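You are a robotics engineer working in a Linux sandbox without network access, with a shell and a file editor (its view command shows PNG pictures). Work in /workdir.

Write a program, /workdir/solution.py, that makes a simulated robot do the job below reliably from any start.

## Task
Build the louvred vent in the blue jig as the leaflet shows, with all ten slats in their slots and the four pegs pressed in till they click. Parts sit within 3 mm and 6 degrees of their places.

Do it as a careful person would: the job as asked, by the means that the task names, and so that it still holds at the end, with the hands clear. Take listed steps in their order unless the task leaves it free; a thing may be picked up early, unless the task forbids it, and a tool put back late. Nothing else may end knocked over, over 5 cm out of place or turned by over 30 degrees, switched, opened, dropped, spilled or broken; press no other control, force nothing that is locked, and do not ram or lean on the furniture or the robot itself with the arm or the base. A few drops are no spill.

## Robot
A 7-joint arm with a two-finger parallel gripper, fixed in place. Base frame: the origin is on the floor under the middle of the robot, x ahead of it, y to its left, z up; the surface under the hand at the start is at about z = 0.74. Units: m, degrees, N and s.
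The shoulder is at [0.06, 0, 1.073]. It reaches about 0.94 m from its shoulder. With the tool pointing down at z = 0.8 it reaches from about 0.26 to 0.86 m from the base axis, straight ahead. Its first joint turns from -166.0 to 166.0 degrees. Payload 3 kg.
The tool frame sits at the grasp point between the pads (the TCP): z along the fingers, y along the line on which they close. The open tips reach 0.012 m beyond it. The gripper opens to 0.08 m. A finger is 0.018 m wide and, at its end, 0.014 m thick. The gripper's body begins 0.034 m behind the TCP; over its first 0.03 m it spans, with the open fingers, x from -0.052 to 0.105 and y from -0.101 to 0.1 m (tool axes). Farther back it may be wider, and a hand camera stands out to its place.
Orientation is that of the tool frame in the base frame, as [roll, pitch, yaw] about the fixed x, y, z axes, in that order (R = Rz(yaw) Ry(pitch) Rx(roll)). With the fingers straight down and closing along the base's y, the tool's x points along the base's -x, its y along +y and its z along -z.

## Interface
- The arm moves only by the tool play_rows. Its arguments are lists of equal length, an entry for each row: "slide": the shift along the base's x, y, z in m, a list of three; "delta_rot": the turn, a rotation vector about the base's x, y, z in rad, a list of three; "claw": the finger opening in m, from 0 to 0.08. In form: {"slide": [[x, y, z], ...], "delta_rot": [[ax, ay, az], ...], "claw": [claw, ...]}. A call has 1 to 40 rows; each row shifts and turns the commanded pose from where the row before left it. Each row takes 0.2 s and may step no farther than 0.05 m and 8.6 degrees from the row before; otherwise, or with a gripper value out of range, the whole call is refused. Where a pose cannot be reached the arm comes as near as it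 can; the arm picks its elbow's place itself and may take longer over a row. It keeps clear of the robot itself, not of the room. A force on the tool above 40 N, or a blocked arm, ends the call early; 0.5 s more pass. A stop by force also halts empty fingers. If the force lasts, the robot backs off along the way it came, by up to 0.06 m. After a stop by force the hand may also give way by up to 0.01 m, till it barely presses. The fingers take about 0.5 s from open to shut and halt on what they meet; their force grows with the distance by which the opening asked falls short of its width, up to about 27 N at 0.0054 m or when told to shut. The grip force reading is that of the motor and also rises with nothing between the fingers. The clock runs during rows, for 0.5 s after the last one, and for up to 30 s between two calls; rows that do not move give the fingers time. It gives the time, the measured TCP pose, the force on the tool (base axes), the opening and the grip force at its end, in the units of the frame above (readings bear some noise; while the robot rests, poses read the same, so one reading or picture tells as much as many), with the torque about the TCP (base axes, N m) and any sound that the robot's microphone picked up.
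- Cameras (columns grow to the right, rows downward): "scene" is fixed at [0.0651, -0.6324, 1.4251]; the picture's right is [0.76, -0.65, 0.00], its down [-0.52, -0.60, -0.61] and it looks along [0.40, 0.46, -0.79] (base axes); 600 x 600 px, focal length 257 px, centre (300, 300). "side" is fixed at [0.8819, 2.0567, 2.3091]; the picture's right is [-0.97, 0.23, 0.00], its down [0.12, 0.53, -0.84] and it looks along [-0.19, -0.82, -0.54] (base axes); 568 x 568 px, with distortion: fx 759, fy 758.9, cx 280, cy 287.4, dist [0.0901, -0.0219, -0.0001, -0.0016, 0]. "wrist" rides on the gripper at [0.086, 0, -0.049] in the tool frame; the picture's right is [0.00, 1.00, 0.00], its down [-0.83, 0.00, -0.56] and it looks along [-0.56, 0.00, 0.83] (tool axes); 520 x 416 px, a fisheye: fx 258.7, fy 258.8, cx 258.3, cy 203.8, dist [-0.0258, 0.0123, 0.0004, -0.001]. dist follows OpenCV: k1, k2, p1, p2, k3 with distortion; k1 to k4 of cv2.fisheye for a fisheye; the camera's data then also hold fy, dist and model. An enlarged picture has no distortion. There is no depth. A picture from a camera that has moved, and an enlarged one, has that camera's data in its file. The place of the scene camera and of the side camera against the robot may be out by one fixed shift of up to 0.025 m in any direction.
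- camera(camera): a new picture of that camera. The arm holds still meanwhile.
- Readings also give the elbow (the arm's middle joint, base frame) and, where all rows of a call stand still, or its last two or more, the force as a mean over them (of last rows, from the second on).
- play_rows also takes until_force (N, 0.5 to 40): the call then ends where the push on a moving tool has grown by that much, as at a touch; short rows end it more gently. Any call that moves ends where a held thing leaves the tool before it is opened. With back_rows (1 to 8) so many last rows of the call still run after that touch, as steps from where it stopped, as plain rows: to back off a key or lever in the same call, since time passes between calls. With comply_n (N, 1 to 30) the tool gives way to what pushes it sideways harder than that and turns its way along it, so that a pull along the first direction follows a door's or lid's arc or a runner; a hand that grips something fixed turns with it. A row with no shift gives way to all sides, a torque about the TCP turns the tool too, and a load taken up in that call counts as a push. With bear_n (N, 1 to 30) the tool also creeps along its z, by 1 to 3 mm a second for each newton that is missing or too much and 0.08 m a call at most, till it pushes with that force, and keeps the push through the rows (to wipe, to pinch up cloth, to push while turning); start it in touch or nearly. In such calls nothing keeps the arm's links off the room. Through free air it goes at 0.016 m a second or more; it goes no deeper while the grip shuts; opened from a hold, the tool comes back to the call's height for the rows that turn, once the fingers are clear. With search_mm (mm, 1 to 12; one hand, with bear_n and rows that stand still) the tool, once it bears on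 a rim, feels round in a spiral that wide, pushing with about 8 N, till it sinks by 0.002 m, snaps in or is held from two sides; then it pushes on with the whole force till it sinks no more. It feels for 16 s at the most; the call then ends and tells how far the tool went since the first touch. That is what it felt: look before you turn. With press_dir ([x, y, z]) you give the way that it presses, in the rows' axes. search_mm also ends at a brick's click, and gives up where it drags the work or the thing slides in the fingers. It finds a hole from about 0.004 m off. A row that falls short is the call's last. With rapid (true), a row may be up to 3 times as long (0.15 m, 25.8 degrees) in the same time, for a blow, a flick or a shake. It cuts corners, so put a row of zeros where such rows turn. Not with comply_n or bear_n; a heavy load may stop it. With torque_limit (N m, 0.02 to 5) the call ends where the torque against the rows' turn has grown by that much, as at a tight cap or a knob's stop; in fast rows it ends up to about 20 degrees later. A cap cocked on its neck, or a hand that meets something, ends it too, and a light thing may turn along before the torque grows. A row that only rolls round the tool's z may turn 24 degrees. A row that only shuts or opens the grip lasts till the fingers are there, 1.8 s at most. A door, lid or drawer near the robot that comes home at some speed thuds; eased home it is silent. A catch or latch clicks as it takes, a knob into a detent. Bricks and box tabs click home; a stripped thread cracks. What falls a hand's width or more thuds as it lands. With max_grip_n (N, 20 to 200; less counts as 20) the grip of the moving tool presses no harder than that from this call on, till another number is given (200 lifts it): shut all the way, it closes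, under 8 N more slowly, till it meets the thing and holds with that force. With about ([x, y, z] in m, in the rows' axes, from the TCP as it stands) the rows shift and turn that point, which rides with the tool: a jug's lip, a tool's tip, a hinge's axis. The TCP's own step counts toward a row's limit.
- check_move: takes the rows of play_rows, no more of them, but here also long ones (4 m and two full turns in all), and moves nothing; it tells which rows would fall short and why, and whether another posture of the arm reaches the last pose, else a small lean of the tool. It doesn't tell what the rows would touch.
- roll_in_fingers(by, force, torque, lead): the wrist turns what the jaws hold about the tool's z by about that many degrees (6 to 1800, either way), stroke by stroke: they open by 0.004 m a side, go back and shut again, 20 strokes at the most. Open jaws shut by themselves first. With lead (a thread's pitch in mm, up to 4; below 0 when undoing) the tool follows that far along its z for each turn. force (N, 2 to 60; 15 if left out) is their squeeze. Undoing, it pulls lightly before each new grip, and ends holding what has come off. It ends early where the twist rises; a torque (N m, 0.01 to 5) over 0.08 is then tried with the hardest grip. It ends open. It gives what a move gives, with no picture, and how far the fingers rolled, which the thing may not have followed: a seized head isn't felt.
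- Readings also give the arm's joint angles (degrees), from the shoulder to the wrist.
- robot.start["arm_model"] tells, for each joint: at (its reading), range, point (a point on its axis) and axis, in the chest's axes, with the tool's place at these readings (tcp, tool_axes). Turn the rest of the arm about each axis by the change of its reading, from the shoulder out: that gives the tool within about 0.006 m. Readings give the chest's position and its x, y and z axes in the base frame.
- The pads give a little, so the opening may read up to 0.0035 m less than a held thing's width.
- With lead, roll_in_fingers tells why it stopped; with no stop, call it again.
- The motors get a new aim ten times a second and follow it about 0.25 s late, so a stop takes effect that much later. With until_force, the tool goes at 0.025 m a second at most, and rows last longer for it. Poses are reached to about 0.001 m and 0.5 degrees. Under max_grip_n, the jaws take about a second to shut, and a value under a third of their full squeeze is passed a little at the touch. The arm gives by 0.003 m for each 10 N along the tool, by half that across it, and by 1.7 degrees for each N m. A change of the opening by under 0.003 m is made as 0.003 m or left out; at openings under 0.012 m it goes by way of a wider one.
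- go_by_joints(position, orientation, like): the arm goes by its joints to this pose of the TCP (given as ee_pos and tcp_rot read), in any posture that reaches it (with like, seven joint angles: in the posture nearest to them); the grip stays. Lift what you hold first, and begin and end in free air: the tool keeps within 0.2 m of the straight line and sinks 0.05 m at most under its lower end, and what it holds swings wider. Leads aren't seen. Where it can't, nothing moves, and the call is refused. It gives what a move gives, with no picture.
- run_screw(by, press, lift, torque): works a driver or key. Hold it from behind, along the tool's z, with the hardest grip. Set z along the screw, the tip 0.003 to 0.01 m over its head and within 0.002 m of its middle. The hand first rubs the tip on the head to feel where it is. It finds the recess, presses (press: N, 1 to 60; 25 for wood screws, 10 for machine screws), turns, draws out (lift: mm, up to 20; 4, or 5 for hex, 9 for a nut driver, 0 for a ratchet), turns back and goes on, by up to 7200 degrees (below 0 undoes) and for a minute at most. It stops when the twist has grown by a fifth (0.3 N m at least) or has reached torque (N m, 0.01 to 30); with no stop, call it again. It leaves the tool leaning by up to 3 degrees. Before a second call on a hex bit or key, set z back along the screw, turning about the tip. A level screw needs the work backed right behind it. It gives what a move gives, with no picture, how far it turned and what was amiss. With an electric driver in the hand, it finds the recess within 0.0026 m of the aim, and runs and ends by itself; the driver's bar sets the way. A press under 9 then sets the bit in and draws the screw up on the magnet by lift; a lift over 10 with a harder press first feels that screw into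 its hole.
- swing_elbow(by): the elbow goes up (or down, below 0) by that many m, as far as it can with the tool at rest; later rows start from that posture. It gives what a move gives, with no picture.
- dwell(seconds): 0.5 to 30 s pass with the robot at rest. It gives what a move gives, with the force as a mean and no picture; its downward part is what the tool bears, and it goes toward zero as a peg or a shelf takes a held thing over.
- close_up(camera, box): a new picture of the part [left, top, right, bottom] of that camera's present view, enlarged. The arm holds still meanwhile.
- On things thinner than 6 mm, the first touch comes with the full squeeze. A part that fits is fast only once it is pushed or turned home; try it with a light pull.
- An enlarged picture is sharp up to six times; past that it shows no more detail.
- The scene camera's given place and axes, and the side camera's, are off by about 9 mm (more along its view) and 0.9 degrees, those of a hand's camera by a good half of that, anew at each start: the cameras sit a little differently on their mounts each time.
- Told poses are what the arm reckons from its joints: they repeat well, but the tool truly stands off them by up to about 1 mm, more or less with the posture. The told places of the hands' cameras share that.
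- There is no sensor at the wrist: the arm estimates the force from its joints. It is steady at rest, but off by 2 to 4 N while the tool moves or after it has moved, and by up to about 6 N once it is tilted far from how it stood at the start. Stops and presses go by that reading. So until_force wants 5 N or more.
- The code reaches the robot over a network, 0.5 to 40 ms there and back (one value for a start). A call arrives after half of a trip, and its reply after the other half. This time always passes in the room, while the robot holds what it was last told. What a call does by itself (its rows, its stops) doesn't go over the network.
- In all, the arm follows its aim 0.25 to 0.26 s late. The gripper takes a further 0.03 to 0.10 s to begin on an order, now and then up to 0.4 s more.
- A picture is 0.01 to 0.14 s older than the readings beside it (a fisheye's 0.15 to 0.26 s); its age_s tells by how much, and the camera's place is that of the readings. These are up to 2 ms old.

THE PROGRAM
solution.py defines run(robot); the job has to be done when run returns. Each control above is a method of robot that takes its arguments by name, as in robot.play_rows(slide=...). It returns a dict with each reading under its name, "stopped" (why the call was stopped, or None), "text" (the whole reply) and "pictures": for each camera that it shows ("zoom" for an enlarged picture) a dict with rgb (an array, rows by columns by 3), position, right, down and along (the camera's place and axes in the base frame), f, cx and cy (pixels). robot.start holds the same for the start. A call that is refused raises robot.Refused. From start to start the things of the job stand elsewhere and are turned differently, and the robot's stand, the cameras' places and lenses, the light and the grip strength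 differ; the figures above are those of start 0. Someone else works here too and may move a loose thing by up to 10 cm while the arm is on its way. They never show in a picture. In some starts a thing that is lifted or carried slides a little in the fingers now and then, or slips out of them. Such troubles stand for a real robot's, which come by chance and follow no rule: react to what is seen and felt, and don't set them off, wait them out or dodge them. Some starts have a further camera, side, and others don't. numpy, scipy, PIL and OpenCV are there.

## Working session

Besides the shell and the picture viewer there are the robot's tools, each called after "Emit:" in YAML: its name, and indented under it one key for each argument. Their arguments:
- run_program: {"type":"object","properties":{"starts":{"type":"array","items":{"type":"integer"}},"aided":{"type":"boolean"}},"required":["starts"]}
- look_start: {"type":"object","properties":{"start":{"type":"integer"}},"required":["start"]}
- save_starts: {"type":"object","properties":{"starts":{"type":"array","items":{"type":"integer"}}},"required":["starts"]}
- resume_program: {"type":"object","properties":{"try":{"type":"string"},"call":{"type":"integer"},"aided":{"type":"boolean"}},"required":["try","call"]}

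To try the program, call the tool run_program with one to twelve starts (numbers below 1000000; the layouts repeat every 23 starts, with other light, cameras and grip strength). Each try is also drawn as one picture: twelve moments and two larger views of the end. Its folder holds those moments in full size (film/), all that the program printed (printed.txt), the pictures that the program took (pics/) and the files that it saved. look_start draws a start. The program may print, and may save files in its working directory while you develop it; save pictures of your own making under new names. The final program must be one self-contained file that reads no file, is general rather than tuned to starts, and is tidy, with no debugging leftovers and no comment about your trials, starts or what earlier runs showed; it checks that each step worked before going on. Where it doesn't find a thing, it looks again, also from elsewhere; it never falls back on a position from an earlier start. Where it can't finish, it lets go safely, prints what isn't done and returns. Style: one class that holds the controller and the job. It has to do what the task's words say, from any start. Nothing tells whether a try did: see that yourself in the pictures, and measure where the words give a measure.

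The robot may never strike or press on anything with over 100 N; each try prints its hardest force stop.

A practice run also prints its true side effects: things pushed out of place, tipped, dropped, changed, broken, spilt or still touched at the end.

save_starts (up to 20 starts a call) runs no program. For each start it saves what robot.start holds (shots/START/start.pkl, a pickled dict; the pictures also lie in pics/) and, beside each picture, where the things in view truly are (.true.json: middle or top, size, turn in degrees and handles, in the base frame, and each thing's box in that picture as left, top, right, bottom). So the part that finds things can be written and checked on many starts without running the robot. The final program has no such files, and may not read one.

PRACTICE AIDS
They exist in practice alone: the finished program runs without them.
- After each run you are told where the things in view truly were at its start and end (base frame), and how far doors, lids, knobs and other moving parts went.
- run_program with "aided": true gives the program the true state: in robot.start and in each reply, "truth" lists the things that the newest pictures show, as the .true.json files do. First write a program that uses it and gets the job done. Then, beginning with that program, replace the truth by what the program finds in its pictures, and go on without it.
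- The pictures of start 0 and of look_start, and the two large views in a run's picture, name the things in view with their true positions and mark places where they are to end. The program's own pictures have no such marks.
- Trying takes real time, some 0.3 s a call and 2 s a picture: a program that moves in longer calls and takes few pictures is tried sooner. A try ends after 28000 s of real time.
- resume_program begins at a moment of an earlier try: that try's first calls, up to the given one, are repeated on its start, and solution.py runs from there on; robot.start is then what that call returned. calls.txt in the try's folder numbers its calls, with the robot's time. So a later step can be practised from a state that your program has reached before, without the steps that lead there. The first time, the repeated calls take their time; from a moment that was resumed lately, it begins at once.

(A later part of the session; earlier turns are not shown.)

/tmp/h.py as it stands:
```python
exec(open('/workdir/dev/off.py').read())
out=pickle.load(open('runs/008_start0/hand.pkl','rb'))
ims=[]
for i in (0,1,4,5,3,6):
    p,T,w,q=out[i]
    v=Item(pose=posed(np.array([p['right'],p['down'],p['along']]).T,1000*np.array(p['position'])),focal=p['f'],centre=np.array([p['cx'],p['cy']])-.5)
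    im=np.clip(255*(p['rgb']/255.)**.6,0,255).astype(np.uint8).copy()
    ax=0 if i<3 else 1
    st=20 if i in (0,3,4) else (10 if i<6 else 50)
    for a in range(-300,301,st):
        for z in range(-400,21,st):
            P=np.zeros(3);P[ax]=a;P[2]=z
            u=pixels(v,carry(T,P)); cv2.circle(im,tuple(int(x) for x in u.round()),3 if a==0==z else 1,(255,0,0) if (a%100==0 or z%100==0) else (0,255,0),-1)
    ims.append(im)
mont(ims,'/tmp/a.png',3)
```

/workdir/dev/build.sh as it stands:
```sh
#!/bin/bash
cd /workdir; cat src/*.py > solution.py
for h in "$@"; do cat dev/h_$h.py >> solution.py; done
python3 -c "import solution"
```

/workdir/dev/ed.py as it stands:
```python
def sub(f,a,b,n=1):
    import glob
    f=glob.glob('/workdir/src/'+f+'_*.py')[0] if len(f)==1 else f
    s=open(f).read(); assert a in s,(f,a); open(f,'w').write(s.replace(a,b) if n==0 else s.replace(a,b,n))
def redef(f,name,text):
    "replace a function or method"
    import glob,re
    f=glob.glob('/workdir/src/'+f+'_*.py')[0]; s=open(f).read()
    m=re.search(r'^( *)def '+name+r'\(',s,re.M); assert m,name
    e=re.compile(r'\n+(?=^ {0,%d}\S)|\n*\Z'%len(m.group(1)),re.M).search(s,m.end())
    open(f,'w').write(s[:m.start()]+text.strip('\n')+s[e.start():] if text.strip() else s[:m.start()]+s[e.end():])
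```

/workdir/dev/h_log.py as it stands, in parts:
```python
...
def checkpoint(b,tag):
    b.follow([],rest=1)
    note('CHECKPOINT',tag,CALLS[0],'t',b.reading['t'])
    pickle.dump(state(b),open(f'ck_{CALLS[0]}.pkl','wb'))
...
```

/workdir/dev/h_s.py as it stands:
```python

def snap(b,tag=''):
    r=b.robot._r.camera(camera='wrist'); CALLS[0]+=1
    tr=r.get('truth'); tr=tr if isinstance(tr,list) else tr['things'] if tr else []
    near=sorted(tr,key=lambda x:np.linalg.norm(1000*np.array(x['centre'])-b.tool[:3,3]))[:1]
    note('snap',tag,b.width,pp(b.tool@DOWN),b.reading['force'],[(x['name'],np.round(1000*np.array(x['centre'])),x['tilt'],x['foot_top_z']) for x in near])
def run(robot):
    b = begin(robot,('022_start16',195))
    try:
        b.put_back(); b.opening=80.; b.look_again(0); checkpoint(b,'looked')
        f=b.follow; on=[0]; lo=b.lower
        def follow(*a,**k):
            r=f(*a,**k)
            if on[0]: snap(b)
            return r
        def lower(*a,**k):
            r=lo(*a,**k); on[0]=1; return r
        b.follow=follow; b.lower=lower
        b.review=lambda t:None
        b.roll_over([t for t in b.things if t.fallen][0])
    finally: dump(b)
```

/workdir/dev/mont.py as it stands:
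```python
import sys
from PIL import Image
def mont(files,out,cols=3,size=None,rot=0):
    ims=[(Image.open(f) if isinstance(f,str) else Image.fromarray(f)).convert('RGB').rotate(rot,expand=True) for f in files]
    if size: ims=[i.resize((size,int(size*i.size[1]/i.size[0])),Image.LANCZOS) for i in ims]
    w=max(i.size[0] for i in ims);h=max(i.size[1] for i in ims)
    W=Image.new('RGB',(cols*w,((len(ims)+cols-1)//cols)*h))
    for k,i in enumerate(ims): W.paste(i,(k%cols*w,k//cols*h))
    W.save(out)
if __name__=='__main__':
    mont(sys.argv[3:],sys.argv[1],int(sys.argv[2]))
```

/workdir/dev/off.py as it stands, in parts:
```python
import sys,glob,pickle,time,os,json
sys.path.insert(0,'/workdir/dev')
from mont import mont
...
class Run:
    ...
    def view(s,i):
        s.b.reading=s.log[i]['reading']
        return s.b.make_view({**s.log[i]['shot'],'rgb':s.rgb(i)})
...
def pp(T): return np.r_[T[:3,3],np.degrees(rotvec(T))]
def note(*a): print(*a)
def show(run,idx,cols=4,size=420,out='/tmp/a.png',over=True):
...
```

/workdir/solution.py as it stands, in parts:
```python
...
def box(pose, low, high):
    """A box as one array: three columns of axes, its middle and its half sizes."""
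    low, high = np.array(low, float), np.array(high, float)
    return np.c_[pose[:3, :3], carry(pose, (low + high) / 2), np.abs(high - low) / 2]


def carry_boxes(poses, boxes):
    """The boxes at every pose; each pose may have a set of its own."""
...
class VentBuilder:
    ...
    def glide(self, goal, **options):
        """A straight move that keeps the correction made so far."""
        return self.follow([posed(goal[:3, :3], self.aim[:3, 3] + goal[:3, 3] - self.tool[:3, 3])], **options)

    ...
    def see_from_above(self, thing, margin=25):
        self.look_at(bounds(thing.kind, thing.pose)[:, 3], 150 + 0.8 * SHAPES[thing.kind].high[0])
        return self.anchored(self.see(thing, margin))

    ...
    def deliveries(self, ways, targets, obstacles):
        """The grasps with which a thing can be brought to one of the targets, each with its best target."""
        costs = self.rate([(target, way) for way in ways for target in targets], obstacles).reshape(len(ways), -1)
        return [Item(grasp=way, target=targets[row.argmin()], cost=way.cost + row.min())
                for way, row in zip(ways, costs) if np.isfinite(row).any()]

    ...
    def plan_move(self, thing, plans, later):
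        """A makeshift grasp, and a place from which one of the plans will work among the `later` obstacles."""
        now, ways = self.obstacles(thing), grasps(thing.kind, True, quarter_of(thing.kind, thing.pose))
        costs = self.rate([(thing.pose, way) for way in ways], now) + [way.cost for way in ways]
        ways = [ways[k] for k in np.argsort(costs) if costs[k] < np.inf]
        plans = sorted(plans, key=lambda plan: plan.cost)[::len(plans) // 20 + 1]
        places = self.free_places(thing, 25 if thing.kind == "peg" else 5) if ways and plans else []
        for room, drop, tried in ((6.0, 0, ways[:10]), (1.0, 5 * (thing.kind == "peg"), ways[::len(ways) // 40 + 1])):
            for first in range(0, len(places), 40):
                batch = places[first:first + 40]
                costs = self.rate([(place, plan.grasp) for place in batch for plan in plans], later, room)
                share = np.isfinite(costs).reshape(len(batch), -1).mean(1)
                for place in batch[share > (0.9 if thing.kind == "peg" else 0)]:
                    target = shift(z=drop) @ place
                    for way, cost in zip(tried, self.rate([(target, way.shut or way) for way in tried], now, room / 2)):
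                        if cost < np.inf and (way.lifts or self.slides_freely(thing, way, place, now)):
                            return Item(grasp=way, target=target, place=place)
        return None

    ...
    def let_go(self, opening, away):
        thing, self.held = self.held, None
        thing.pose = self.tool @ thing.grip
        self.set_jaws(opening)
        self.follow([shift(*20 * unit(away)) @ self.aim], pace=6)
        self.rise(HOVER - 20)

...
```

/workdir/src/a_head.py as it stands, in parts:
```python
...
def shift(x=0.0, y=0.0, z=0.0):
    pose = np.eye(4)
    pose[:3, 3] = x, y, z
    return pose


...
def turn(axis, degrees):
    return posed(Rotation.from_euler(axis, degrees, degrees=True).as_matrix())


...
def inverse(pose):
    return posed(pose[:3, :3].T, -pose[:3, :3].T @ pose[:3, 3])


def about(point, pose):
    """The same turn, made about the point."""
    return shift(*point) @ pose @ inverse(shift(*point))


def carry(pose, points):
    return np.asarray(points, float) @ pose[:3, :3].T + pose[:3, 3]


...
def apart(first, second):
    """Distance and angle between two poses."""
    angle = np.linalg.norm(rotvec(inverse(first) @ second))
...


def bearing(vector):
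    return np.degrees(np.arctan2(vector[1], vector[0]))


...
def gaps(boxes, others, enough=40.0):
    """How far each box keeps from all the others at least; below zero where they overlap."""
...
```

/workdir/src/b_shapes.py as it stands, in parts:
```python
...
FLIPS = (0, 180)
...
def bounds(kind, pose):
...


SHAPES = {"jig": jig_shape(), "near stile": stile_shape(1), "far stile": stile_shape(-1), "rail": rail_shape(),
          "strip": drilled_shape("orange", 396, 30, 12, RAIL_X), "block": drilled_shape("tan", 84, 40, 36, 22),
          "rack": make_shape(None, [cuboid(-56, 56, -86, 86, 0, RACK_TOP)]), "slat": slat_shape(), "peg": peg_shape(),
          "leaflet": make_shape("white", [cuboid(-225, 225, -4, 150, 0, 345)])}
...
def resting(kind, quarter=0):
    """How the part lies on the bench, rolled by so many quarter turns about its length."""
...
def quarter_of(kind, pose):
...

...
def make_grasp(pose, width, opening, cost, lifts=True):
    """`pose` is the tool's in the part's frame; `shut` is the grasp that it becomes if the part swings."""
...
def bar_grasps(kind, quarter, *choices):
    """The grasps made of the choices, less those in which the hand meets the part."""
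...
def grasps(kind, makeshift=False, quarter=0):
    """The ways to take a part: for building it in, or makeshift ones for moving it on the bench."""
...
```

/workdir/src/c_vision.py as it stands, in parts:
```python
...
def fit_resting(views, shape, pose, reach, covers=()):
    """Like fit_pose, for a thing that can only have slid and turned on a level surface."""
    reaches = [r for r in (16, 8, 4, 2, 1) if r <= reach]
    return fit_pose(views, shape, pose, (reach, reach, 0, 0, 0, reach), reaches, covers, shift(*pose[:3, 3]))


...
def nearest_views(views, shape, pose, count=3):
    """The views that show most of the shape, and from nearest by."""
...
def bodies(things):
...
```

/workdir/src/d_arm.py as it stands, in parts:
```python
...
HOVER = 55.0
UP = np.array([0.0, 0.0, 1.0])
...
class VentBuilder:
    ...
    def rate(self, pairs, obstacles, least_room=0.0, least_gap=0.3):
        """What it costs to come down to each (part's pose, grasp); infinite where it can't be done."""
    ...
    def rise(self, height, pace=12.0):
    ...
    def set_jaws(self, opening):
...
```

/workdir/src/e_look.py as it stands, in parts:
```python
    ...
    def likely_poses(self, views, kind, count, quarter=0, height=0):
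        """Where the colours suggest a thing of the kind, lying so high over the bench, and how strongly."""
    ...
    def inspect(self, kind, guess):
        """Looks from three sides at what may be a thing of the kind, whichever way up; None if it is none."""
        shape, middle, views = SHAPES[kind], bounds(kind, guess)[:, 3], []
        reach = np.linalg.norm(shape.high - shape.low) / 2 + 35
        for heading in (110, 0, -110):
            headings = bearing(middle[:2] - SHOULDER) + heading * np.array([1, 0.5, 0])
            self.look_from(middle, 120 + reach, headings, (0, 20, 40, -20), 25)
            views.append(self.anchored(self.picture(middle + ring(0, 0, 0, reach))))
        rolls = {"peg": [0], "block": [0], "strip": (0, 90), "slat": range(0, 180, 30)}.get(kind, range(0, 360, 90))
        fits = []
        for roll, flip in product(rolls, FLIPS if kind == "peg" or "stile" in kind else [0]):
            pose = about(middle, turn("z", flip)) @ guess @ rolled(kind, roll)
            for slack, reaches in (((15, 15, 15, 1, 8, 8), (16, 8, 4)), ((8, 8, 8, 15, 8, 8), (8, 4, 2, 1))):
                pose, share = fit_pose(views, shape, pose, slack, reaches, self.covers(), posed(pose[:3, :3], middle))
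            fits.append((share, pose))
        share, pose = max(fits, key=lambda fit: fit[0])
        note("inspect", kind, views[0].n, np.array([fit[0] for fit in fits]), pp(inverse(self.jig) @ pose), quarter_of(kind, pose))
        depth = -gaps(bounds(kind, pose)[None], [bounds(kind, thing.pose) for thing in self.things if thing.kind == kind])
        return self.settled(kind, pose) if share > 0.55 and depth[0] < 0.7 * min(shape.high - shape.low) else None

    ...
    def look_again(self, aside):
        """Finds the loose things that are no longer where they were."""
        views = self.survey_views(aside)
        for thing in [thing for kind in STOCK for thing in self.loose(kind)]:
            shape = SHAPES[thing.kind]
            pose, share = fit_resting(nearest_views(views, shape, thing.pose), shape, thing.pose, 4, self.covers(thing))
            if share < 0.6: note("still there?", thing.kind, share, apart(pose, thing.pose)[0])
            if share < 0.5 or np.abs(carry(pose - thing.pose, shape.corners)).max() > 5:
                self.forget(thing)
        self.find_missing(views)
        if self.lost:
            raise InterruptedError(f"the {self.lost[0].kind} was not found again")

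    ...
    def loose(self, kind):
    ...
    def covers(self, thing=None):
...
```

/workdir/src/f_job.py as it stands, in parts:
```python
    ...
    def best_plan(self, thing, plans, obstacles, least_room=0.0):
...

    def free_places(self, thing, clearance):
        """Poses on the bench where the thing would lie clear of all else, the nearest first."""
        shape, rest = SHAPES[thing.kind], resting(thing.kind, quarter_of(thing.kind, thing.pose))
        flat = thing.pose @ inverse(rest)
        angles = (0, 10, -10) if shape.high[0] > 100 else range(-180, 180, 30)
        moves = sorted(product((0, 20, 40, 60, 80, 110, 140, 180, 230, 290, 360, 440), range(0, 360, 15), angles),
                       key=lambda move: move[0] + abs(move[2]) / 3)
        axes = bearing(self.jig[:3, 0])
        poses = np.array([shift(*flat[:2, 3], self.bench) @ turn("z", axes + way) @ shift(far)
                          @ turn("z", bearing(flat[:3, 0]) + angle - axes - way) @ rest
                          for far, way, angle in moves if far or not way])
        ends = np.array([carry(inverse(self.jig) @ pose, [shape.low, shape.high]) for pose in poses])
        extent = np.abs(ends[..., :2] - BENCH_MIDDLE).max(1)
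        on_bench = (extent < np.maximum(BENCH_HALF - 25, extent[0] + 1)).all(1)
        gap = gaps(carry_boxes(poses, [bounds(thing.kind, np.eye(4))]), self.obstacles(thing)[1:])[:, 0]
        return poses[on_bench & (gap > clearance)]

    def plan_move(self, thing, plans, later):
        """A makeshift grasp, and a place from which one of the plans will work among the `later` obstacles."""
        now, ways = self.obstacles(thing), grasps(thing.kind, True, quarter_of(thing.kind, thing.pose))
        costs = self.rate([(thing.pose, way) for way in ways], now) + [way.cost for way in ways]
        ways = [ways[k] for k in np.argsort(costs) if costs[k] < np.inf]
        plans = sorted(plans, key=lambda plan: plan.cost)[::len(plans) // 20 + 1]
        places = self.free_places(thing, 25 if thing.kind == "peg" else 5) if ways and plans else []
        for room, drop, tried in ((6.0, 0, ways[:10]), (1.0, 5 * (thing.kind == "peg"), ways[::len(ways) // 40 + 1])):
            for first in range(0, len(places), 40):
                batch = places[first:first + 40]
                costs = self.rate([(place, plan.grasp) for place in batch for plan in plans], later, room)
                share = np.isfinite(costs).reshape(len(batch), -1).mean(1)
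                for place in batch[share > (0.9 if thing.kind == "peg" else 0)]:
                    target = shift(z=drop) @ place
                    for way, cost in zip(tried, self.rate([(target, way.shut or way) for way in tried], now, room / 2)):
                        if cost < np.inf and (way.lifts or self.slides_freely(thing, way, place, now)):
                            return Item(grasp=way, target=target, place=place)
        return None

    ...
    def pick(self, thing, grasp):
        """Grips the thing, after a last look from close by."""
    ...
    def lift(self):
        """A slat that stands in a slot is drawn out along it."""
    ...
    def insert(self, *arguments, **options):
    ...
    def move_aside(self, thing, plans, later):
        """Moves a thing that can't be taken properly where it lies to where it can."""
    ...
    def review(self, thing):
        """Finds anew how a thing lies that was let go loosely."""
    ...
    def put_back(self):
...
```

View /tmp/a.png

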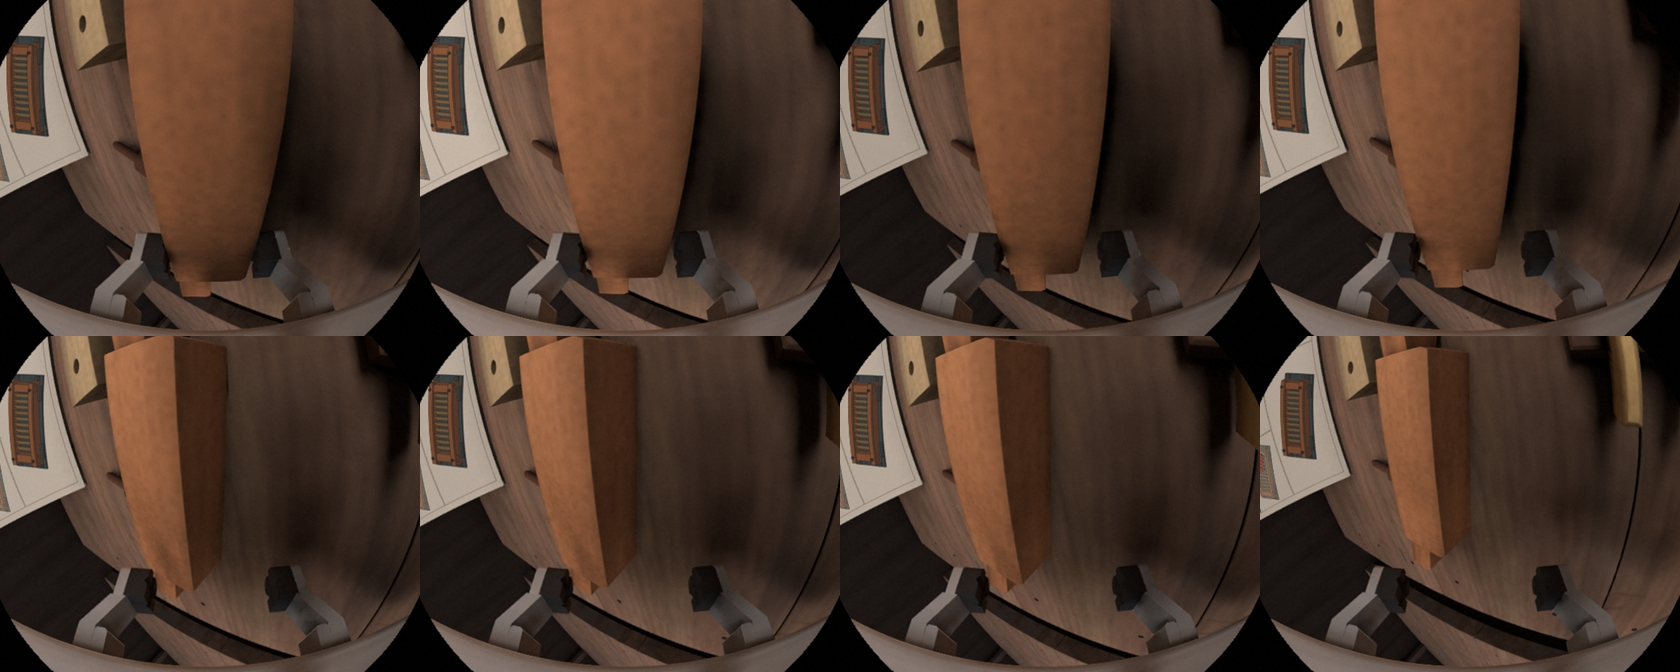

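```bash
cd /workdir && cat > /tmp/e1.py <<'EOF'
import sys; sys.path.insert(0,'/workdir/dev')
from ed import *
redef('f','roll_over','''
    def plan_roll(self, thing, stages, landing):
        """A grasp, and a place where the thing can go through the stages and land on its next face."""
        obstacles = self.obstacles(thing)
        ways = bar_grasps(thing.kind, quarter_of(thing.kind, thing.pose), (0, 35, -35), [10], (22, 8), FLIPS, (0, 18))
        plans = [Item(grasp=way, cost=way.cost) for way in ways]
        if not self.best_plan(thing, plans, obstacles):
            self.move_aside(thing, plans, obstacles)
        ways = self.usable(thing, ways, obstacles)
        wide = [make_grasp(way.pose, way.width, way.width + 24, 0) for way in ways]
        for place in self.free_places(thing, 5) if ways else ():
            if gaps(bounds(thing.kind, place @ landing)[None], obstacles[1:]) > 8:
                pairs = [(place @ stage, way) for stage in (np.eye(4), stages[0], stages[-1]) for way in wide]
                works = np.isfinite(self.rate(pairs, obstacles, 5.0)).reshape(3, -1).all(0)
                if works.any():
                    return ways[works.argmax()], place
        raise InterruptedError(f"there is no way to roll the {thing.kind} over")

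    def roll_over(self, thing):
        """Tips a long part that lies on a wrong face onto its next one.

        The hand can't roll far enough near the bench, so the upper finger pushes it the rest of the way.
        """
        def tipped(angle):
            return inverse(rest) @ about((0, side * half, 0), turn("x", -side * angle)) @ rest

        quarter = quarter_of(thing.kind, thing.pose)
        rest, side = resting(thing.kind, quarter), -1 if quarter == 3 else 1
        _, half, top = carry(rest, SHAPES[thing.kind].corners).max(0)
        balance = bearing((top, 2 * half))
        roll, touch = min(34, balance), carry(inverse(rest), (0, -side * half, top - 10))
        spares = np.linspace(0, 16, 5)
        stages = [shift(*carry(tipped(angle) - tipped(roll), touch)) @ tipped(roll) @ shift(*side * spare / 2 * rest[1, :3])
                  for angle, spare in zip(np.linspace(roll, balance + 17, 5), spares)]
        grasp, place = self.plan_roll(thing, stages, tipped(90))
        note("roll over", thing.kind, quarter, pp(inverse(self.jig) @ place @ inverse(rest)))
        self.pick(thing, grasp)
        self.lift()
        self.lower(place, -10 * UP, 3)
        self.follow([shift(z=0.7) @ place @ tipped(angle) @ inverse(thing.grip) for angle in np.linspace(0, roll, 9)], rest=1)
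        self.held = None
        for stage, spare in zip(stages[1:], spares[1:]):
            self.opening = 2 * half + spare
            self.follow([place @ stage @ inverse(thing.grip)], pace=2, rest=1)
        self.follow([shift(*-25 * self.aim[:3, 2]) @ self.aim], pace=6)
        self.rise(HOVER)
        thing.pose = place @ tipped(90)
        self.review(thing)
''')
sub('f','''        now, ways = self.obstacles(thing), grasps(thing.kind, True, quarter_of(thing.kind, thing.pose))
        costs = self.rate([(thing.pose, way) for way in ways], now) + [way.cost for way in ways]
        ways = [ways[k] for k in np.argsort(costs) if costs[k] < np.inf]
''','''        now = self.obstacles(thing)
        ways = self.usable(thing, grasps(thing.kind, True, quarter_of(thing.kind, thing.pose)), now)
''')
sub('f','''    def free_places(self''','''    def usable(self, thing, ways, obstacles):
        """The grasps with which the thing can be taken where it lies, the best first."""
        costs = self.rate([(thing.pose, way) for way in ways], obstacles) + [way.cost for way in ways]
        return [ways[k] for k in np.argsort(costs) if costs[k] < np.inf]

    def free_places(self''')
EOF
python3 /tmp/e1.py; cat > /tmp/t2.py <<'EOF'
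exec(open('/workdir/dev/off.py').read())
r=Run('022_start16'); b=r.b
views=[r.view(i) for i in range(69,79)]
b.things=r.log[69]['things']
for t in b.loose('slat'):
    sh=SHAPES['slat']; nv=nearest_views(views,sh,t.pose)
    a=fit_resting(nv,sh,t.pose,4,b.covers(t)); c=fit_resting(nv,sh,t.pose,4,bodies(o for o in b.things if o is not t))
    g=fit_resting(nv,sh,t.pose@shift(0,16),4,bodies(o for o in b.things if o is not t))
    print(round(a[1],2),round(c[1],2),round(apart(c[0],t.pose)[0],2),'ghost',round(g[1],2))
show(r,range(82,88),3,500)
EOF
python3 /tmp/t2.py
```

```text
0.84 0.95 0.4 ghost 0.02
0.66 0.84 0.54 ghost 0.03
0.7 0.85 0.21 ghost 0.09
0.85 0.91 0.07 ghost 0.02
0.72 0.86 0.04 ghost 0.02
0.68 0.92 0.44 ghost 0.03
0.59 0.81 0.83 ghost 0.01
0.49 0.72 0.18 ghost 0.05
0.49 0.69 0.07 ghost 0.04
0.55 0.64 1.48 ghost 0.02
```

View /tmp/a.png

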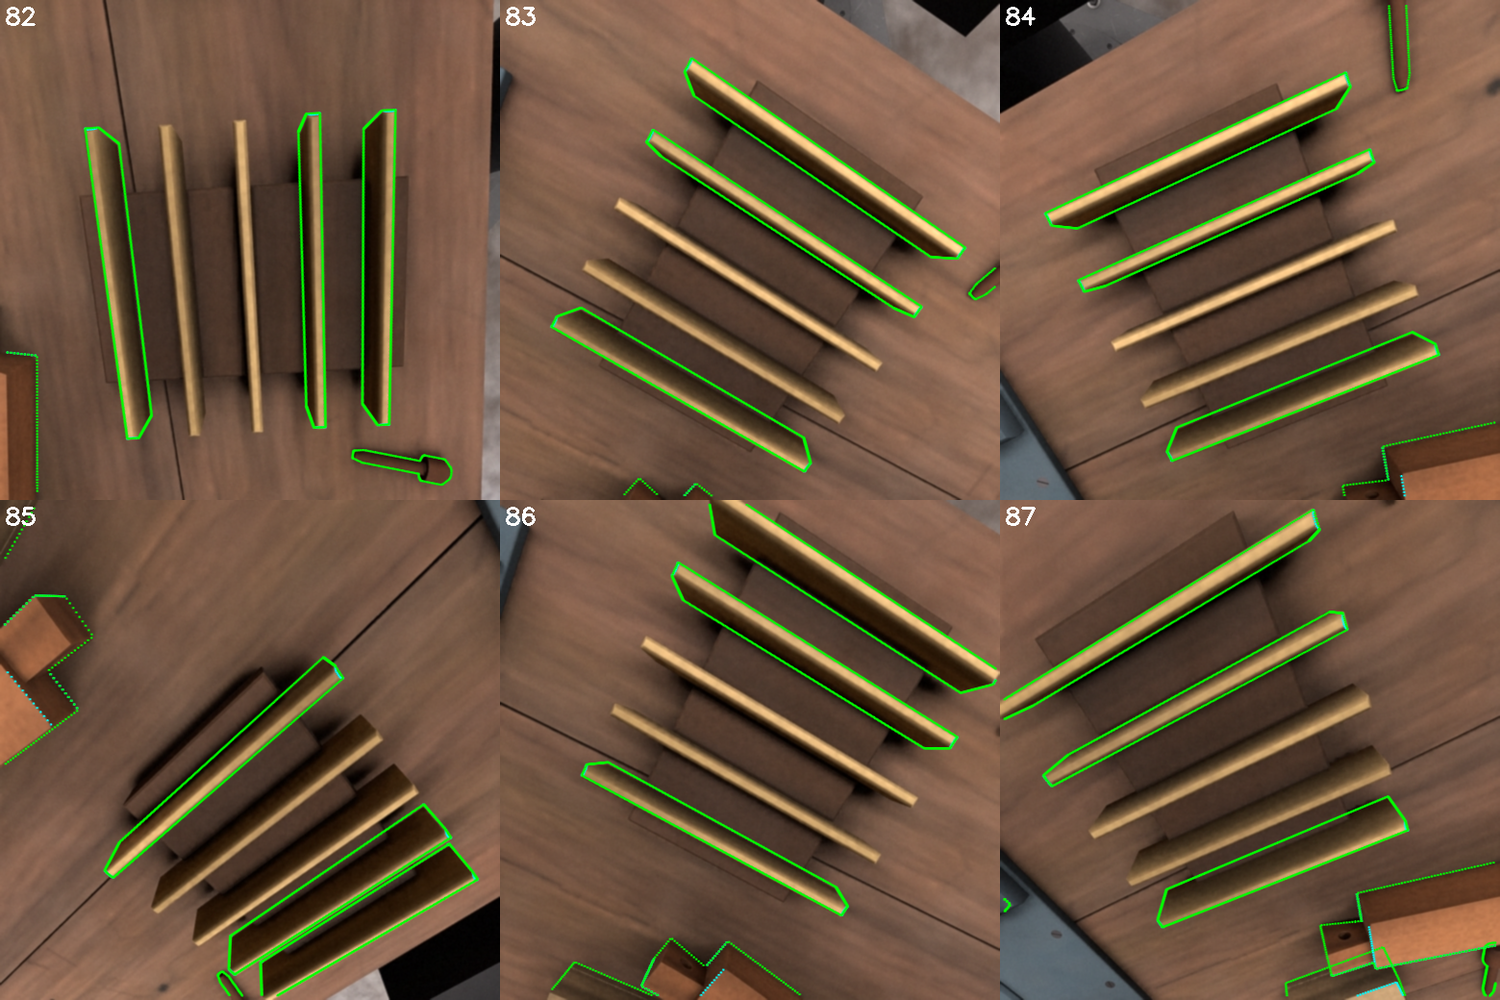

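```bash
cd /workdir && cat > /tmp/e1.py <<'EOF'
import sys; sys.path.insert(0,'/workdir/dev')
from ed import *
sub('c','''    reaches = [r for r in (16, 8, 4, 2, 1) if r <= reach]
''','''    if shape is SHAPES["slat"] and pose[2, 2] > 0.99:  # it stands in a rack, which hides its lower edge
        covers = [*covers, (SHAPES["rack"], pose @ inverse(resting("slat")))]
    reaches = [r for r in (16, 8, 4, 2, 1) if r <= reach]
''')
sub('e','''        fits = []
        for roll, flip in product(''','''        fits = [fit_resting(views, shape, guess, 8, self.covers())[::-1]]
        for roll, flip in product(''')
sub('e','if share < 0.5 or np.abs(carry(pose - thing.pose','if share < 0.45 or np.abs(carry(pose - thing.pose')
EOF
python3 /tmp/e1.py; cat > /tmp/t2.py <<'EOF'
exec(open('/workdir/dev/off.py').read())
r=Run('022_start16'); b=r.b
views=[r.view(i) for i in range(69,79)]
b.things=r.log[82]['things']; b.things=[t for t in b.things if t.kind!='slat']
for g,l in b.likely_poses(views,'slat',10):
    if apart(g,r.view(82).pose)[0]<400: print(round(l,2),[round(fit_resting([r.view(i) for i in range(k,k+3)],SHAPES['slat'],g,8,b.covers())[1],2) for k in (82,85,88)])
EOF
python3 /tmp/t2.py
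python3 - <<'EOF'
s=open('/workdir/dev/h_s.py').read()
s=s.replace("('022_start16',195)","('023_start16',227)").replace("        b.put_back(); b.opening=80.; b.look_again(0); checkpoint(b,'looked')\n","").replace("        b.review=lambda t:None\n","        rv=b.review\n        def review(t): on[0]=0; rv(t)\n        b.review=review\n")
open('/workdir/dev/h_s.py','w').write(s)
EOF
bash dev/build.sh log s; rm -f notes.txt; tail -3 runs/023_start16/calls.txt
```

```text
0.71 [np.float64(0.84), np.float64(0.79), np.float64(0.78)]
0.69 [np.float64(0.86), np.float64(0.63), np.float64(0.83)]
0.68 [np.float64(0.45), np.float64(0.64), np.float64(0.51)]
0.67 [np.float64(0.62), np.float64(0.77), np.float64(0.55)]
0.66 [np.float64(0.7), np.float64(0.83), np.float64(0.64)]
264 475.4 s camera
265 477.2 s play_rows
266 477.2 s camera
```

Emit:
resume_program:
  try: "023_start16"
  call: 227
  aided: true

```text
start 16: the program crashed; ended at 492 s after 42 calls; force stops 0; side effects: none; picture: runs/024_start16/film.png
truly, at the start (base frame, m): near louvre stile middle [0.47, 0.062, 0.76], turned 180.0 degrees; dovetailed rail middle [0.499, 0.226, 0.76], turned -4.0 degrees; cover strip middle [0.285, -0.211, 0.746], turned -91.0 degrees; louvre slat middle [0.293, 0.174, 0.77], turned 178.0 degrees; louvre slat middle [0.326, 0.172, 0.77], turned 178.0 degrees; louvre slat middle [0.359, 0.171, 0.77], turned 180.0 degrees; louvre slat middle [0.392, 0.169, 0.77], turned 177.0 degrees; louvre slat middle [0.425, 0.168, 0.77], turned 178.0 degrees; far louvre stile middle [0.47, -0.482, 0.76], turned 0.0 degrees; dovetailed rail middle [0.508, -0.659, 0.76], turned 0.0 degrees; cover strip middle [0.618, -0.202, 0.746], turned -78.0 degrees; louvre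 slat middle [0.277, -0.628, 0.77], turned 180.0 degrees; louvre slat middle [0.31, -0.627, 0.77], turned 180.0 degrees; louvre slat middle [0.343, -0.625, 0.77], turned 180.0 degrees; louvre slat middle [0.376, -0.624, 0.77], turned 180.0 degrees; louvre slat middle [0.409, -0.622, 0.77], turned 180.0 degrees
truly, at the end (base frame, m): near louvre stile middle [0.365, -0.209, 0.769], turned -90.0 degrees; dovetailed rail middle [0.528, 0.26, 0.758], turned 165.0 degrees; cover strip middle [0.285, -0.211, 0.746], turned -91.0 degrees; louvre slat middle [0.293, 0.174, 0.77], turned 178.0 degrees; louvre slat middle [0.326, 0.172, 0.77], turned 178.0 degrees; louvre slat middle [0.359, 0.171, 0.77], turned 180.0 degrees; louvre slat middle [0.392, 0.169, 0.77], turned 177.0 degrees; louvre slat middle [0.425, 0.168, 0.77], turned 178.0 degrees; far louvre stile middle [0.525, -0.21, 0.769], turned -90.0 degrees; dovetailed rail middle [0.508, -0.659, 0.76], turned 0.0 degrees; cover strip middle [0.618, -0.202, 0.746], turned -78.0 degrees; louvre slat middle [0.277, -0.628, 0.77], turned 180.0 degrees; louvre slat middle [0.31, -0.627, 0.77], turned 180.0 degrees; louvre slat middle [0.343, -0.625, 0.77], turned 180.0 degrees; louvre slat middle [0.376, -0.624, 0.77], turned 180.0 degrees; louvre slat middle [0.409, -0.622, 0.77], turned 180.0 degrees
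Traceback (most recent call last):
  File "solution.py", line 1829, in run
    b.roll_over([t for t in b.things if t.fallen][0])
    ~~~~~~~~~~~^^^^^^^^^^^^^^^^^^^^^^^^^^^^^^^^^^^^^^
  File "solution.py", line 1449, in roll_over
    self.review(thing)
    ~~~~~~~~~~~^^^^^^^
  File "solution.py", line 1827, in review
    def review(t): on[0]=0; rv(t)
                            ~~^^^
  File "solution.py", line 1456, in review
    self.lose(thing, "does not lie where it was put")
    ~~~~~~~~~^^^^^^^^^^^^^^^^^^^^^^^^^^^^^^^^^^^^^^^^
  File "solution.py", line 1166, in lose
    raise InterruptedError(f"the {thing.kind} {why}")
InterruptedError: the rail does not lie where it was put
```

```bash
cd /workdir && grep -e snap -e CHECK -e pick -e inspect runs/024_start16/notes.txt | cut -c1-220; python3 - <<'EOF'
import sys,glob,cv2
sys.path.insert(0,'/workdir/dev')
from mont import mont
fs=sorted(glob.glob('/workdir/runs/024_start16/pics/*wrist.png'))
mont([cv2.imread(f)[...,::-1].copy() for f in fs[-7:-1]],'/tmp/a.png',3,420)
EOF
```

```text
[229] pick rail 0 share 0.91 0.91 (-0.22 0 0.29 0 -0.08 0) 62 (35 20 19.85 -90 0 0)
[250] snap  39.3 (519.1 298.4 783.7 -28.88 -22.36 73.14) [-2.4, 1.8, -1.1] [('dovetailed rail', array([521., 262., 766.]), 56, [0.74, 0.792])]
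[252] snap  43.2 (511.4 299.5 783.5 -28.88 -22.36 73.14) [-0.6, 0.8, 0.8] [('dovetailed rail', array([528., 260., 758.]), 90, [0.74, 0.776])]
[254] snap  47.4 (504.1 301.9 783.8 -28.88 -22.36 73.14) [-2.1, 1.1, 0.1] [('dovetailed rail', array([528., 260., 758.]), 90, [0.74, 0.776])]
[256] snap  51.3 (496.5 303.7 783.6 -28.88 -22.36 73.14) [-0.8, 1.7, 0.2] [('dovetailed rail', array([528., 260., 758.]), 90, [0.74, 0.776])]
[258] snap  55.2 (488.1 306.4 781.9 -28.88 -22.36 73.14) [-2.6, 1.9, 0.9] [('dovetailed rail', array([528., 260., 758.]), 90, [0.74, 0.776])]
[260] snap  55.2 (474.4 309.2 801.9 -28.88 -22.36 73.14) [-1.9, 3.6, -1.8] [('dovetailed rail', array([528., 260., 758.]), 90, [0.74, 0.776])]
[262] snap  55.2 (474.6 309.8 857 -28.88 -22.36 73.14) [-1.5, 0.6, -0.9] [('dovetailed rail', array([528., 260., 758.]), 90, [0.74, 0.776])]
[269] inspect rail 3 (0.12 0.26 0.26 0.23 0.22) (-485.09 27.29 4.28 11.5 111.36 118.66) 1
```

View /tmp/a.png

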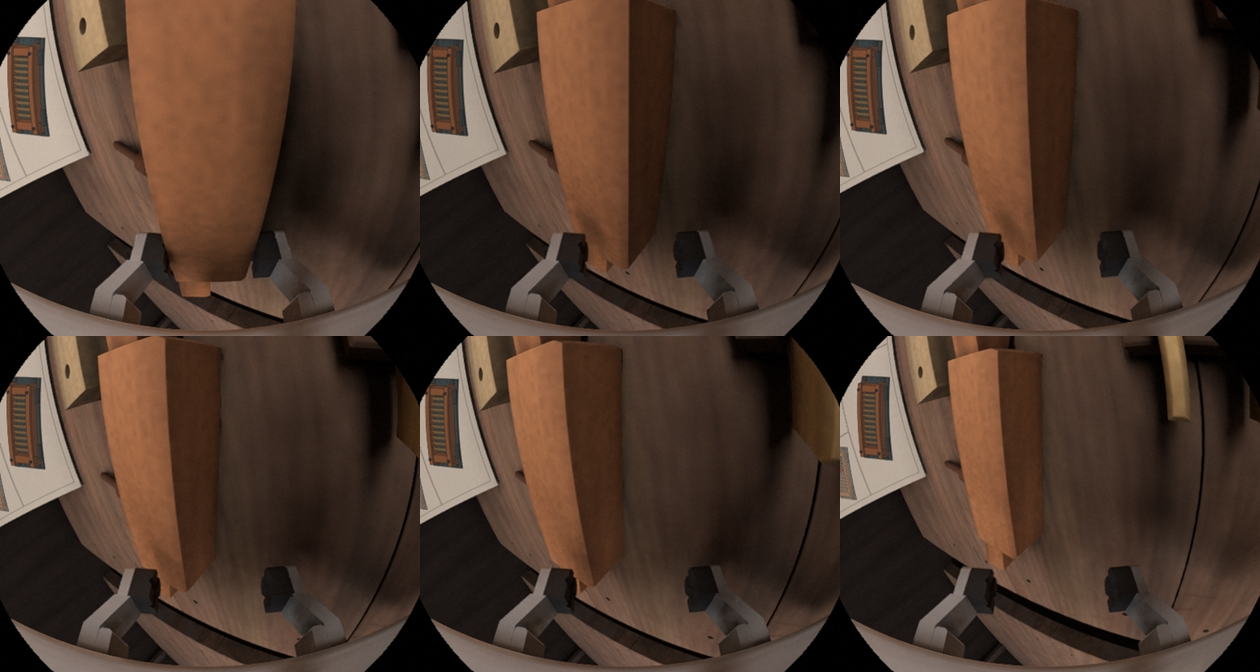

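```bash
cd /workdir && cat > /tmp/e1.py <<'EOF'
import sys; sys.path.insert(0,'/workdir/dev')
from ed import *
sub('f','''    def plan_roll(self, thing, stages, landing):
        """A grasp, and a place where the thing can go through the stages and land on its next face."""
        obstacles = self.obstacles(thing)
        ways = bar_grasps(thing.kind, quarter_of(thing.kind, thing.pose), (0, 35, -35), [10], (22, 8), FLIPS, (0, 18))
''','''    def plan_roll(self, thing, ways, stages, landing):
        """One of the grasps, and a place where the thing can go through the stages and land on its next face."""
        obstacles = self.obstacles(thing)
''')
sub('f','way.width + 24, 0)','way.width + 10, 0)')
redef('f','roll_over','''
    def roll_over(self, thing):
        """Tips a long part that lies on a wrong face onto its next one.

        The hand can't roll far enough near the bench, so the upper finger strokes it the rest of the way.
        """
        def tipped(angle):
            return inverse(rest) @ about((0, side * half, 0), turn("x", -side * angle)) @ rest

        quarter = quarter_of(thing.kind, thing.pose)
        rest, side = resting(thing.kind, quarter), -1 if quarter == 3 else 1
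        _, half, top = carry(rest, SHAPES[thing.kind].corners).max(0)
        roll, touch, spares = 34, carry(inverse(rest), (0, -side * half, 17)), (4, 4, 8, 8, 12)
        stages = [shift(*carry(tipped(angle) - tipped(roll), touch)) @ tipped(roll)
                  @ shift(*(0, side * spare / 2, 1.5 * count) @ rest[:3, :3])
                  for count, (angle, spare) in enumerate(zip(np.linspace(roll, bearing((top, 2 * half)) + 17, 5), spares))]
        ways = bar_grasps(thing.kind, quarter, (0, 35, -35), [top - 17], (22, 8), FLIPS, (0, 18))
        grasp, place = self.plan_roll(thing, ways, stages, tipped(90))
        note("roll over", thing.kind, quarter, pp(inverse(self.jig) @ place @ inverse(rest)))
        self.pick(thing, grasp)
        self.lift()
        self.lower(place, -10 * UP, 3)
        self.follow([place @ tipped(angle) @ inverse(thing.grip) for angle in np.linspace(0, roll, 9)], rest=1)
        self.held = None
        for stage, spare in zip(stages, spares):
            self.set_jaws(2 * half + spare)
            self.follow([place @ stage @ inverse(thing.grip)], pace=2)
        self.follow([shift(*-25 * self.aim[:3, 2]) @ self.aim], pace=6)
        self.rise(HOVER)
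        thing.pose = place @ tipped(90)
        self.review(thing)
''')
EOF
python3 /tmp/e1.py; bash dev/build.sh log s; rm -f notes.txt
```

```text
(no output)
```

Emit:
resume_program:
  try: "023_start16"
  call: 227
  aided: true

```text
start 16: the program crashed; ended at 497 s after 51 calls; force stops 0; side effects: none; picture: runs/025_start16/film.png
truly, at the start (base frame, m): near louvre stile middle [0.47, 0.062, 0.76], turned 180.0 degrees; dovetailed rail middle [0.499, 0.226, 0.76], turned -4.0 degrees; cover strip middle [0.285, -0.211, 0.746], turned -91.0 degrees; louvre slat middle [0.293, 0.174, 0.77], turned 178.0 degrees; louvre slat middle [0.326, 0.172, 0.77], turned 178.0 degrees; louvre slat middle [0.359, 0.171, 0.77], turned 180.0 degrees; louvre slat middle [0.392, 0.169, 0.77], turned 177.0 degrees; louvre slat middle [0.425, 0.168, 0.77], turned 178.0 degrees; far louvre stile middle [0.47, -0.482, 0.76], turned 0.0 degrees; dovetailed rail middle [0.508, -0.659, 0.76], turned 0.0 degrees; cover strip middle [0.618, -0.202, 0.746], turned -78.0 degrees; louvre slat middle [0.277, -0.628, 0.77], turned 180.0 degrees; louvre slat middle [0.31, -0.627, 0.77], turned 180.0 degrees; louvre slat middle [0.343, -0.625, 0.77], turned 180.0 degrees; louvre slat middle [0.376, -0.624, 0.77], turned 180.0 degrees; louvre slat middle [0.409, -0.622, 0.77], turned 180.0 degrees
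truly, at the end (base frame, m): near louvre stile middle [0.365, -0.209, 0.769], turned -90.0 degrees; dovetailed rail middle [0.519, 0.264, 0.758], turned 166.0 degrees; cover strip middle [0.285, -0.211, 0.746], turned -91.0 degrees; louvre slat middle [0.293, 0.174, 0.77], turned 178.0 degrees; louvre slat middle [0.326, 0.172, 0.77], turned 178.0 degrees; louvre slat middle [0.359, 0.171, 0.77], turned 180.0 degrees; louvre slat middle [0.392, 0.169, 0.77], turned 177.0 degrees; louvre slat middle [0.425, 0.168, 0.77], turned 178.0 degrees; far louvre stile middle [0.525, -0.21, 0.769], turned -90.0 degrees; dovetailed rail middle [0.508, -0.659, 0.76], turned 0.0 degrees; cover strip middle [0.618, -0.202, 0.746], turned -78.0 degrees; louvre slat middle [0.277, -0.628, 0.77], turned 180.0 degrees; louvre slat middle [0.31, -0.627, 0.77], turned 180.0 degrees; louvre slat middle [0.343, -0.625, 0.77], turned 180.0 degrees; louvre slat middle [0.376, -0.624, 0.77], turned 180.0 degrees; louvre slat middle [0.409, -0.622, 0.77], turned 180.0 degrees
Traceback (most recent call last):
  File "solution.py", line 1828, in run
    b.roll_over([t for t in b.things if t.fallen][0])
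    ~~~~~~~~~~~^^^^^^^^^^^^^^^^^^^^^^^^^^^^^^^^^^^^^^
  File "solution.py", line 1448, in roll_over
    self.review(thing)
    ~~~~~~~~~~~^^^^^^^
  File "solution.py", line 1826, in review
    def review(t): on[0]=0; rv(t)
                            ~~^^^
  File "solution.py", line 1455, in review
    self.lose(thing, "does not lie where it was put")
    ~~~~~~~~~^^^^^^^^^^^^^^^^^^^^^^^^^^^^^^^^^^^^^^^^
  File "solution.py", line 1166, in lose
    raise InterruptedError(f"the {thing.kind} {why}")
InterruptedError: the rail does not lie where it was put
```

```bash
cd /workdir && grep -e snap -e CHECK -e pick -e inspect runs/025_start16/notes.txt | cut -c1-220
```

```text
[229] pick rail 0 share 0.93 0.93 (-0.17 0 0.37 0 -0.12 0) 62 (35 11 19.85 -90 0 0)
[247] snap  39.6 (524.6 296.9 776 -28.97 -22.29 73.49) [-2.5, 1.5, 0.0] [('dovetailed rail', array([521., 262., 766.]), 56, [0.74, 0.792])]
[249] snap  43.5 (524.4 296.7 778.2 -28.79 -22.18 73.61) [-1.5, 1.6, 6.6] [('dovetailed rail', array([523., 262., 760.]), 81, [0.74, 0.781])]
[251] snap  43.5 (524.3 296.7 778.2 -28.95 -22.32 73.58) [-0.3, -0.3, 11.4] [('dovetailed rail', array([523., 263., 760.]), 81, [0.74, 0.781])]
[253] snap  43.5 (524.3 296.8 778.2 -28.95 -22.32 73.58) [-0.1, -0.1, 11.3] [('dovetailed rail', array([523., 263., 760.]), 81, [0.74, 0.781])]
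[255] snap  42.0 (519.1 298.5 781.1 -29.17 -22.54 73.32) [-0.6, 0.3, 8.7] [('dovetailed rail', array([519., 264., 762.]), 75, [0.739, 0.784])]
[257] snap  48.0 (519 298.7 781.2 -29.25 -22.6 73.3) [-2.5, 2.4, 0.2] [('dovetailed rail', array([519., 264., 758.]), 90, [0.74, 0.776])]
[259] snap  48.0 (510.3 300.4 780.4 -29.25 -22.6 73.3) [-1.7, 1.6, 1.3] [('dovetailed rail', array([519., 264., 758.]), 90, [0.74, 0.776])]
[261] snap  48.0 (510.3 300.5 780.4 -29.25 -22.6 73.3) [-2.0, 1.6, 1.3] [('dovetailed rail', array([519., 264., 758.]), 90, [0.74, 0.776])]
[263] snap  48.0 (503.8 302 783 -29.25 -22.6 73.3) [-1.2, 2.1, 0.4] [('dovetailed rail', array([519., 264., 758.]), 90, [0.74, 0.776])]
[265] snap  51.9 (503.9 302 783 -28.63 -22.52 73.29) [-1.7, 1.4, -1.9] [('dovetailed rail', array([519., 264., 758.]), 90, [0.74, 0.776])]
[267] snap  51.9 (495.7 303.6 783.9 -28.63 -22.52 73.29) [-1.9, 0.7, 0.3] [('dovetailed rail', array([519., 264., 758.]), 90, [0.74, 0.776])]
[269] snap  51.9 (482.7 307.6 803.9 -28.63 -22.52 73.29) [-1.9, 1.3, 0.6] [('dovetailed rail', array([519., 264., 758.]), 90, [0.74, 0.776])]
[271] snap  51.9 (482.4 307.5 859.5 -28.63 -22.52 73.29) [-0.8, 1.9, 0.9] [('dovetailed rail', array([519., 264., 758.]), 90, [0.74, 0.776])]
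[278] inspect rail 3 (0.17 0.25 0.36 0.33 0.2) (-479.8 44.87 -6.02 17.87 135.47 105.1) 1
```

```bash
cd /workdir; cat > /tmp/e1.py <<'EOF'
import sys; sys.path.insert(0,'/workdir/dev')
from ed import *
redef('f','plan_roll','''
    def plan_roll(self, thing, ways, tipped, landed):
        """One of the grasps with which the thing can be tipped, and the move that it needs first, if any."""
        obstacles = self.obstacles(thing)
        carriers = self.usable(thing, grasps(thing.kind, True, quarter_of(thing.kind, thing.pose)), obstacles)
        carriers = [way for way in carriers if way.lifts][:12]
        for place in (thing.pose, *self.free_places(thing, 5)):
            if gaps(bounds(thing.kind, place @ landed)[None], obstacles[1:]) < 5:
                continue
            pairs = [(pose, way) for pose in (place, place @ tipped) for way in ways]
            costs = self.rate(pairs, obstacles, 6.0).reshape(2, -1).sum(0) + [way.cost for way in ways]
            if np.isfinite(costs).any():
                moves = [None] if place is thing.pose else self.deliveries(carriers, [place], obstacles)
                if moves:
                    return ways[costs.argmin()], moves[0]
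        raise InterruptedError(f"there is no way to roll the {thing.kind} over")
''')
redef('f','roll_over','''
    def roll_over(self, thing):
        """Tips a long part that lies on a wrong face onto its next one.

        The hand can't roll far near the bench, so it takes the part aslant, leaning the other way.
        """
        def tipped(angle):
            return inverse(rest) @ about((0, side * half, 0), turn("x", -side * angle)) @ rest

        quarter = quarter_of(thing.kind, thing.pose)
        rest, side = resting(thing.kind, quarter), -1 if quarter == 3 else 1
        half = carry(rest, SHAPES[thing.kind].corners)[:, 1].max()
        ways = bar_grasps(thing.kind, quarter, (0, 30, -30), [4], [6], FLIPS, [0], (25, -25))
        ways = [way for way in ways if side * (rest @ way.pose)[1, 2] > 0]
        grasp, move = self.plan_roll(thing, ways, tipped(61), tipped(90))
        note("roll over", thing.kind, quarter, move and pp(inverse(self.jig) @ move.target @ inverse(rest)))
        if move:
            self.relocate(thing, move)
        self.pick(thing, grasp)
        place = thing.home
        self.follow([place @ tipped(angle) @ inverse(thing.grip) for angle in range(5, 62, 4)], rest=1)
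        self.let_go(grasp.opening, UP + side * (place @ inverse(rest))[:3, 1])
        thing.pose = place @ tipped(90)
        self.review(thing)
''')
redef('f','move_aside','''
    def relocate(self, thing, plan):
        self.pick(thing, plan.grasp)
        if plan.grasp.lifts:
            self.lift()
            self.lower(plan.target, -10 * UP, 3)
        else:
            self.glide(plan.target @ inverse(thing.grip), pace=6, spin=2)
        self.let_go(thing.grasp.opening, UP)
        place = plan.target.copy()
        place[2, 3] = self.bench + resting(thing.kind, quarter_of(thing.kind, place))[2, 3]
        thing.pose, _ = fit_resting([self.see_from_above(thing)], SHAPES[thing.kind], place, 16, self.covers(thing))

    def move_aside(self, thing, plans, later):
        """Moves a thing that can't be taken properly where it lies to where it can."""
        plan = self.plan_move(thing, plans, later)
        note("move aside", thing.kind, pp(inverse(self.jig) @ thing.pose), plan and pp(inverse(self.jig) @ plan.target))
        if plan:
            self.relocate(thing, plan)
        return plan is not None
''')
sub('f','return Item(grasp=way, target=target, place=place)','return Item(grasp=way, target=target)')
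sub('f','obstacles).reshape(len(ways), -1)\n','obstacles).reshape(-1, len(targets))\n')
EOF
python3 /tmp/e1.py; bash dev/build.sh log s; rm -f notes.txt; cat > /tmp/t1.py <<'EOF'
import sys; sys.path.insert(0,'/workdir')
from solution import *
bench=[box(np.eye(4),(-2000,-2000,-400),(2000,2000,0))]
for kind,q in (('rail',1),('rail',2),('rail',3),('near stile',1),('near stile',2),('strip',1)):
    rest=resting(kind,q); side=-1 if q==3 else 1; half=carry(rest,SHAPES[kind].corners)[:,1].max()
    for g in bar_grasps(kind,q,[0],[4],[6],[0],[0],(25,-25)):
        if side*(rest@g.pose)[1,2]>0:
            print(kind,q,round(g.width,1),[gaps(carry_boxes([about((0,side*half,0),turn('x',-side*a))@rest@g.pose],[g.boxes]),bench).min().round(1) for a in (0,55,58,61,64)])
EOF
python3 /tmp/t1.py; rm -f notes.txt
```

```text
rail 1 45.7 [np.float64(5.8), np.float64(8.6), np.float64(6.4), np.float64(4.1), np.float64(1.9)]
rail 2 41.6 [np.float64(11.2), np.float64(10.7), np.float64(8.3), np.float64(5.9), np.float64(3.5)]
rail 3 45.7 [np.float64(5.8), np.float64(8.6), np.float64(6.4), np.float64(4.1), np.float64(1.9)]
near stile 1 46.0 [np.float64(-0.3), np.float64(5.2), np.float64(3.3), np.float64(1.3), np.float64(-0.7)]
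near stile 2 35.0 [np.float64(14.4), np.float64(11.0), np.float64(8.6), np.float64(6.2), np.float64(2.7)]
strip 1 15.1 [np.float64(12.8), np.float64(5.3), np.float64(3.3), np.float64(-1.7), np.float64(-8.0)]
```

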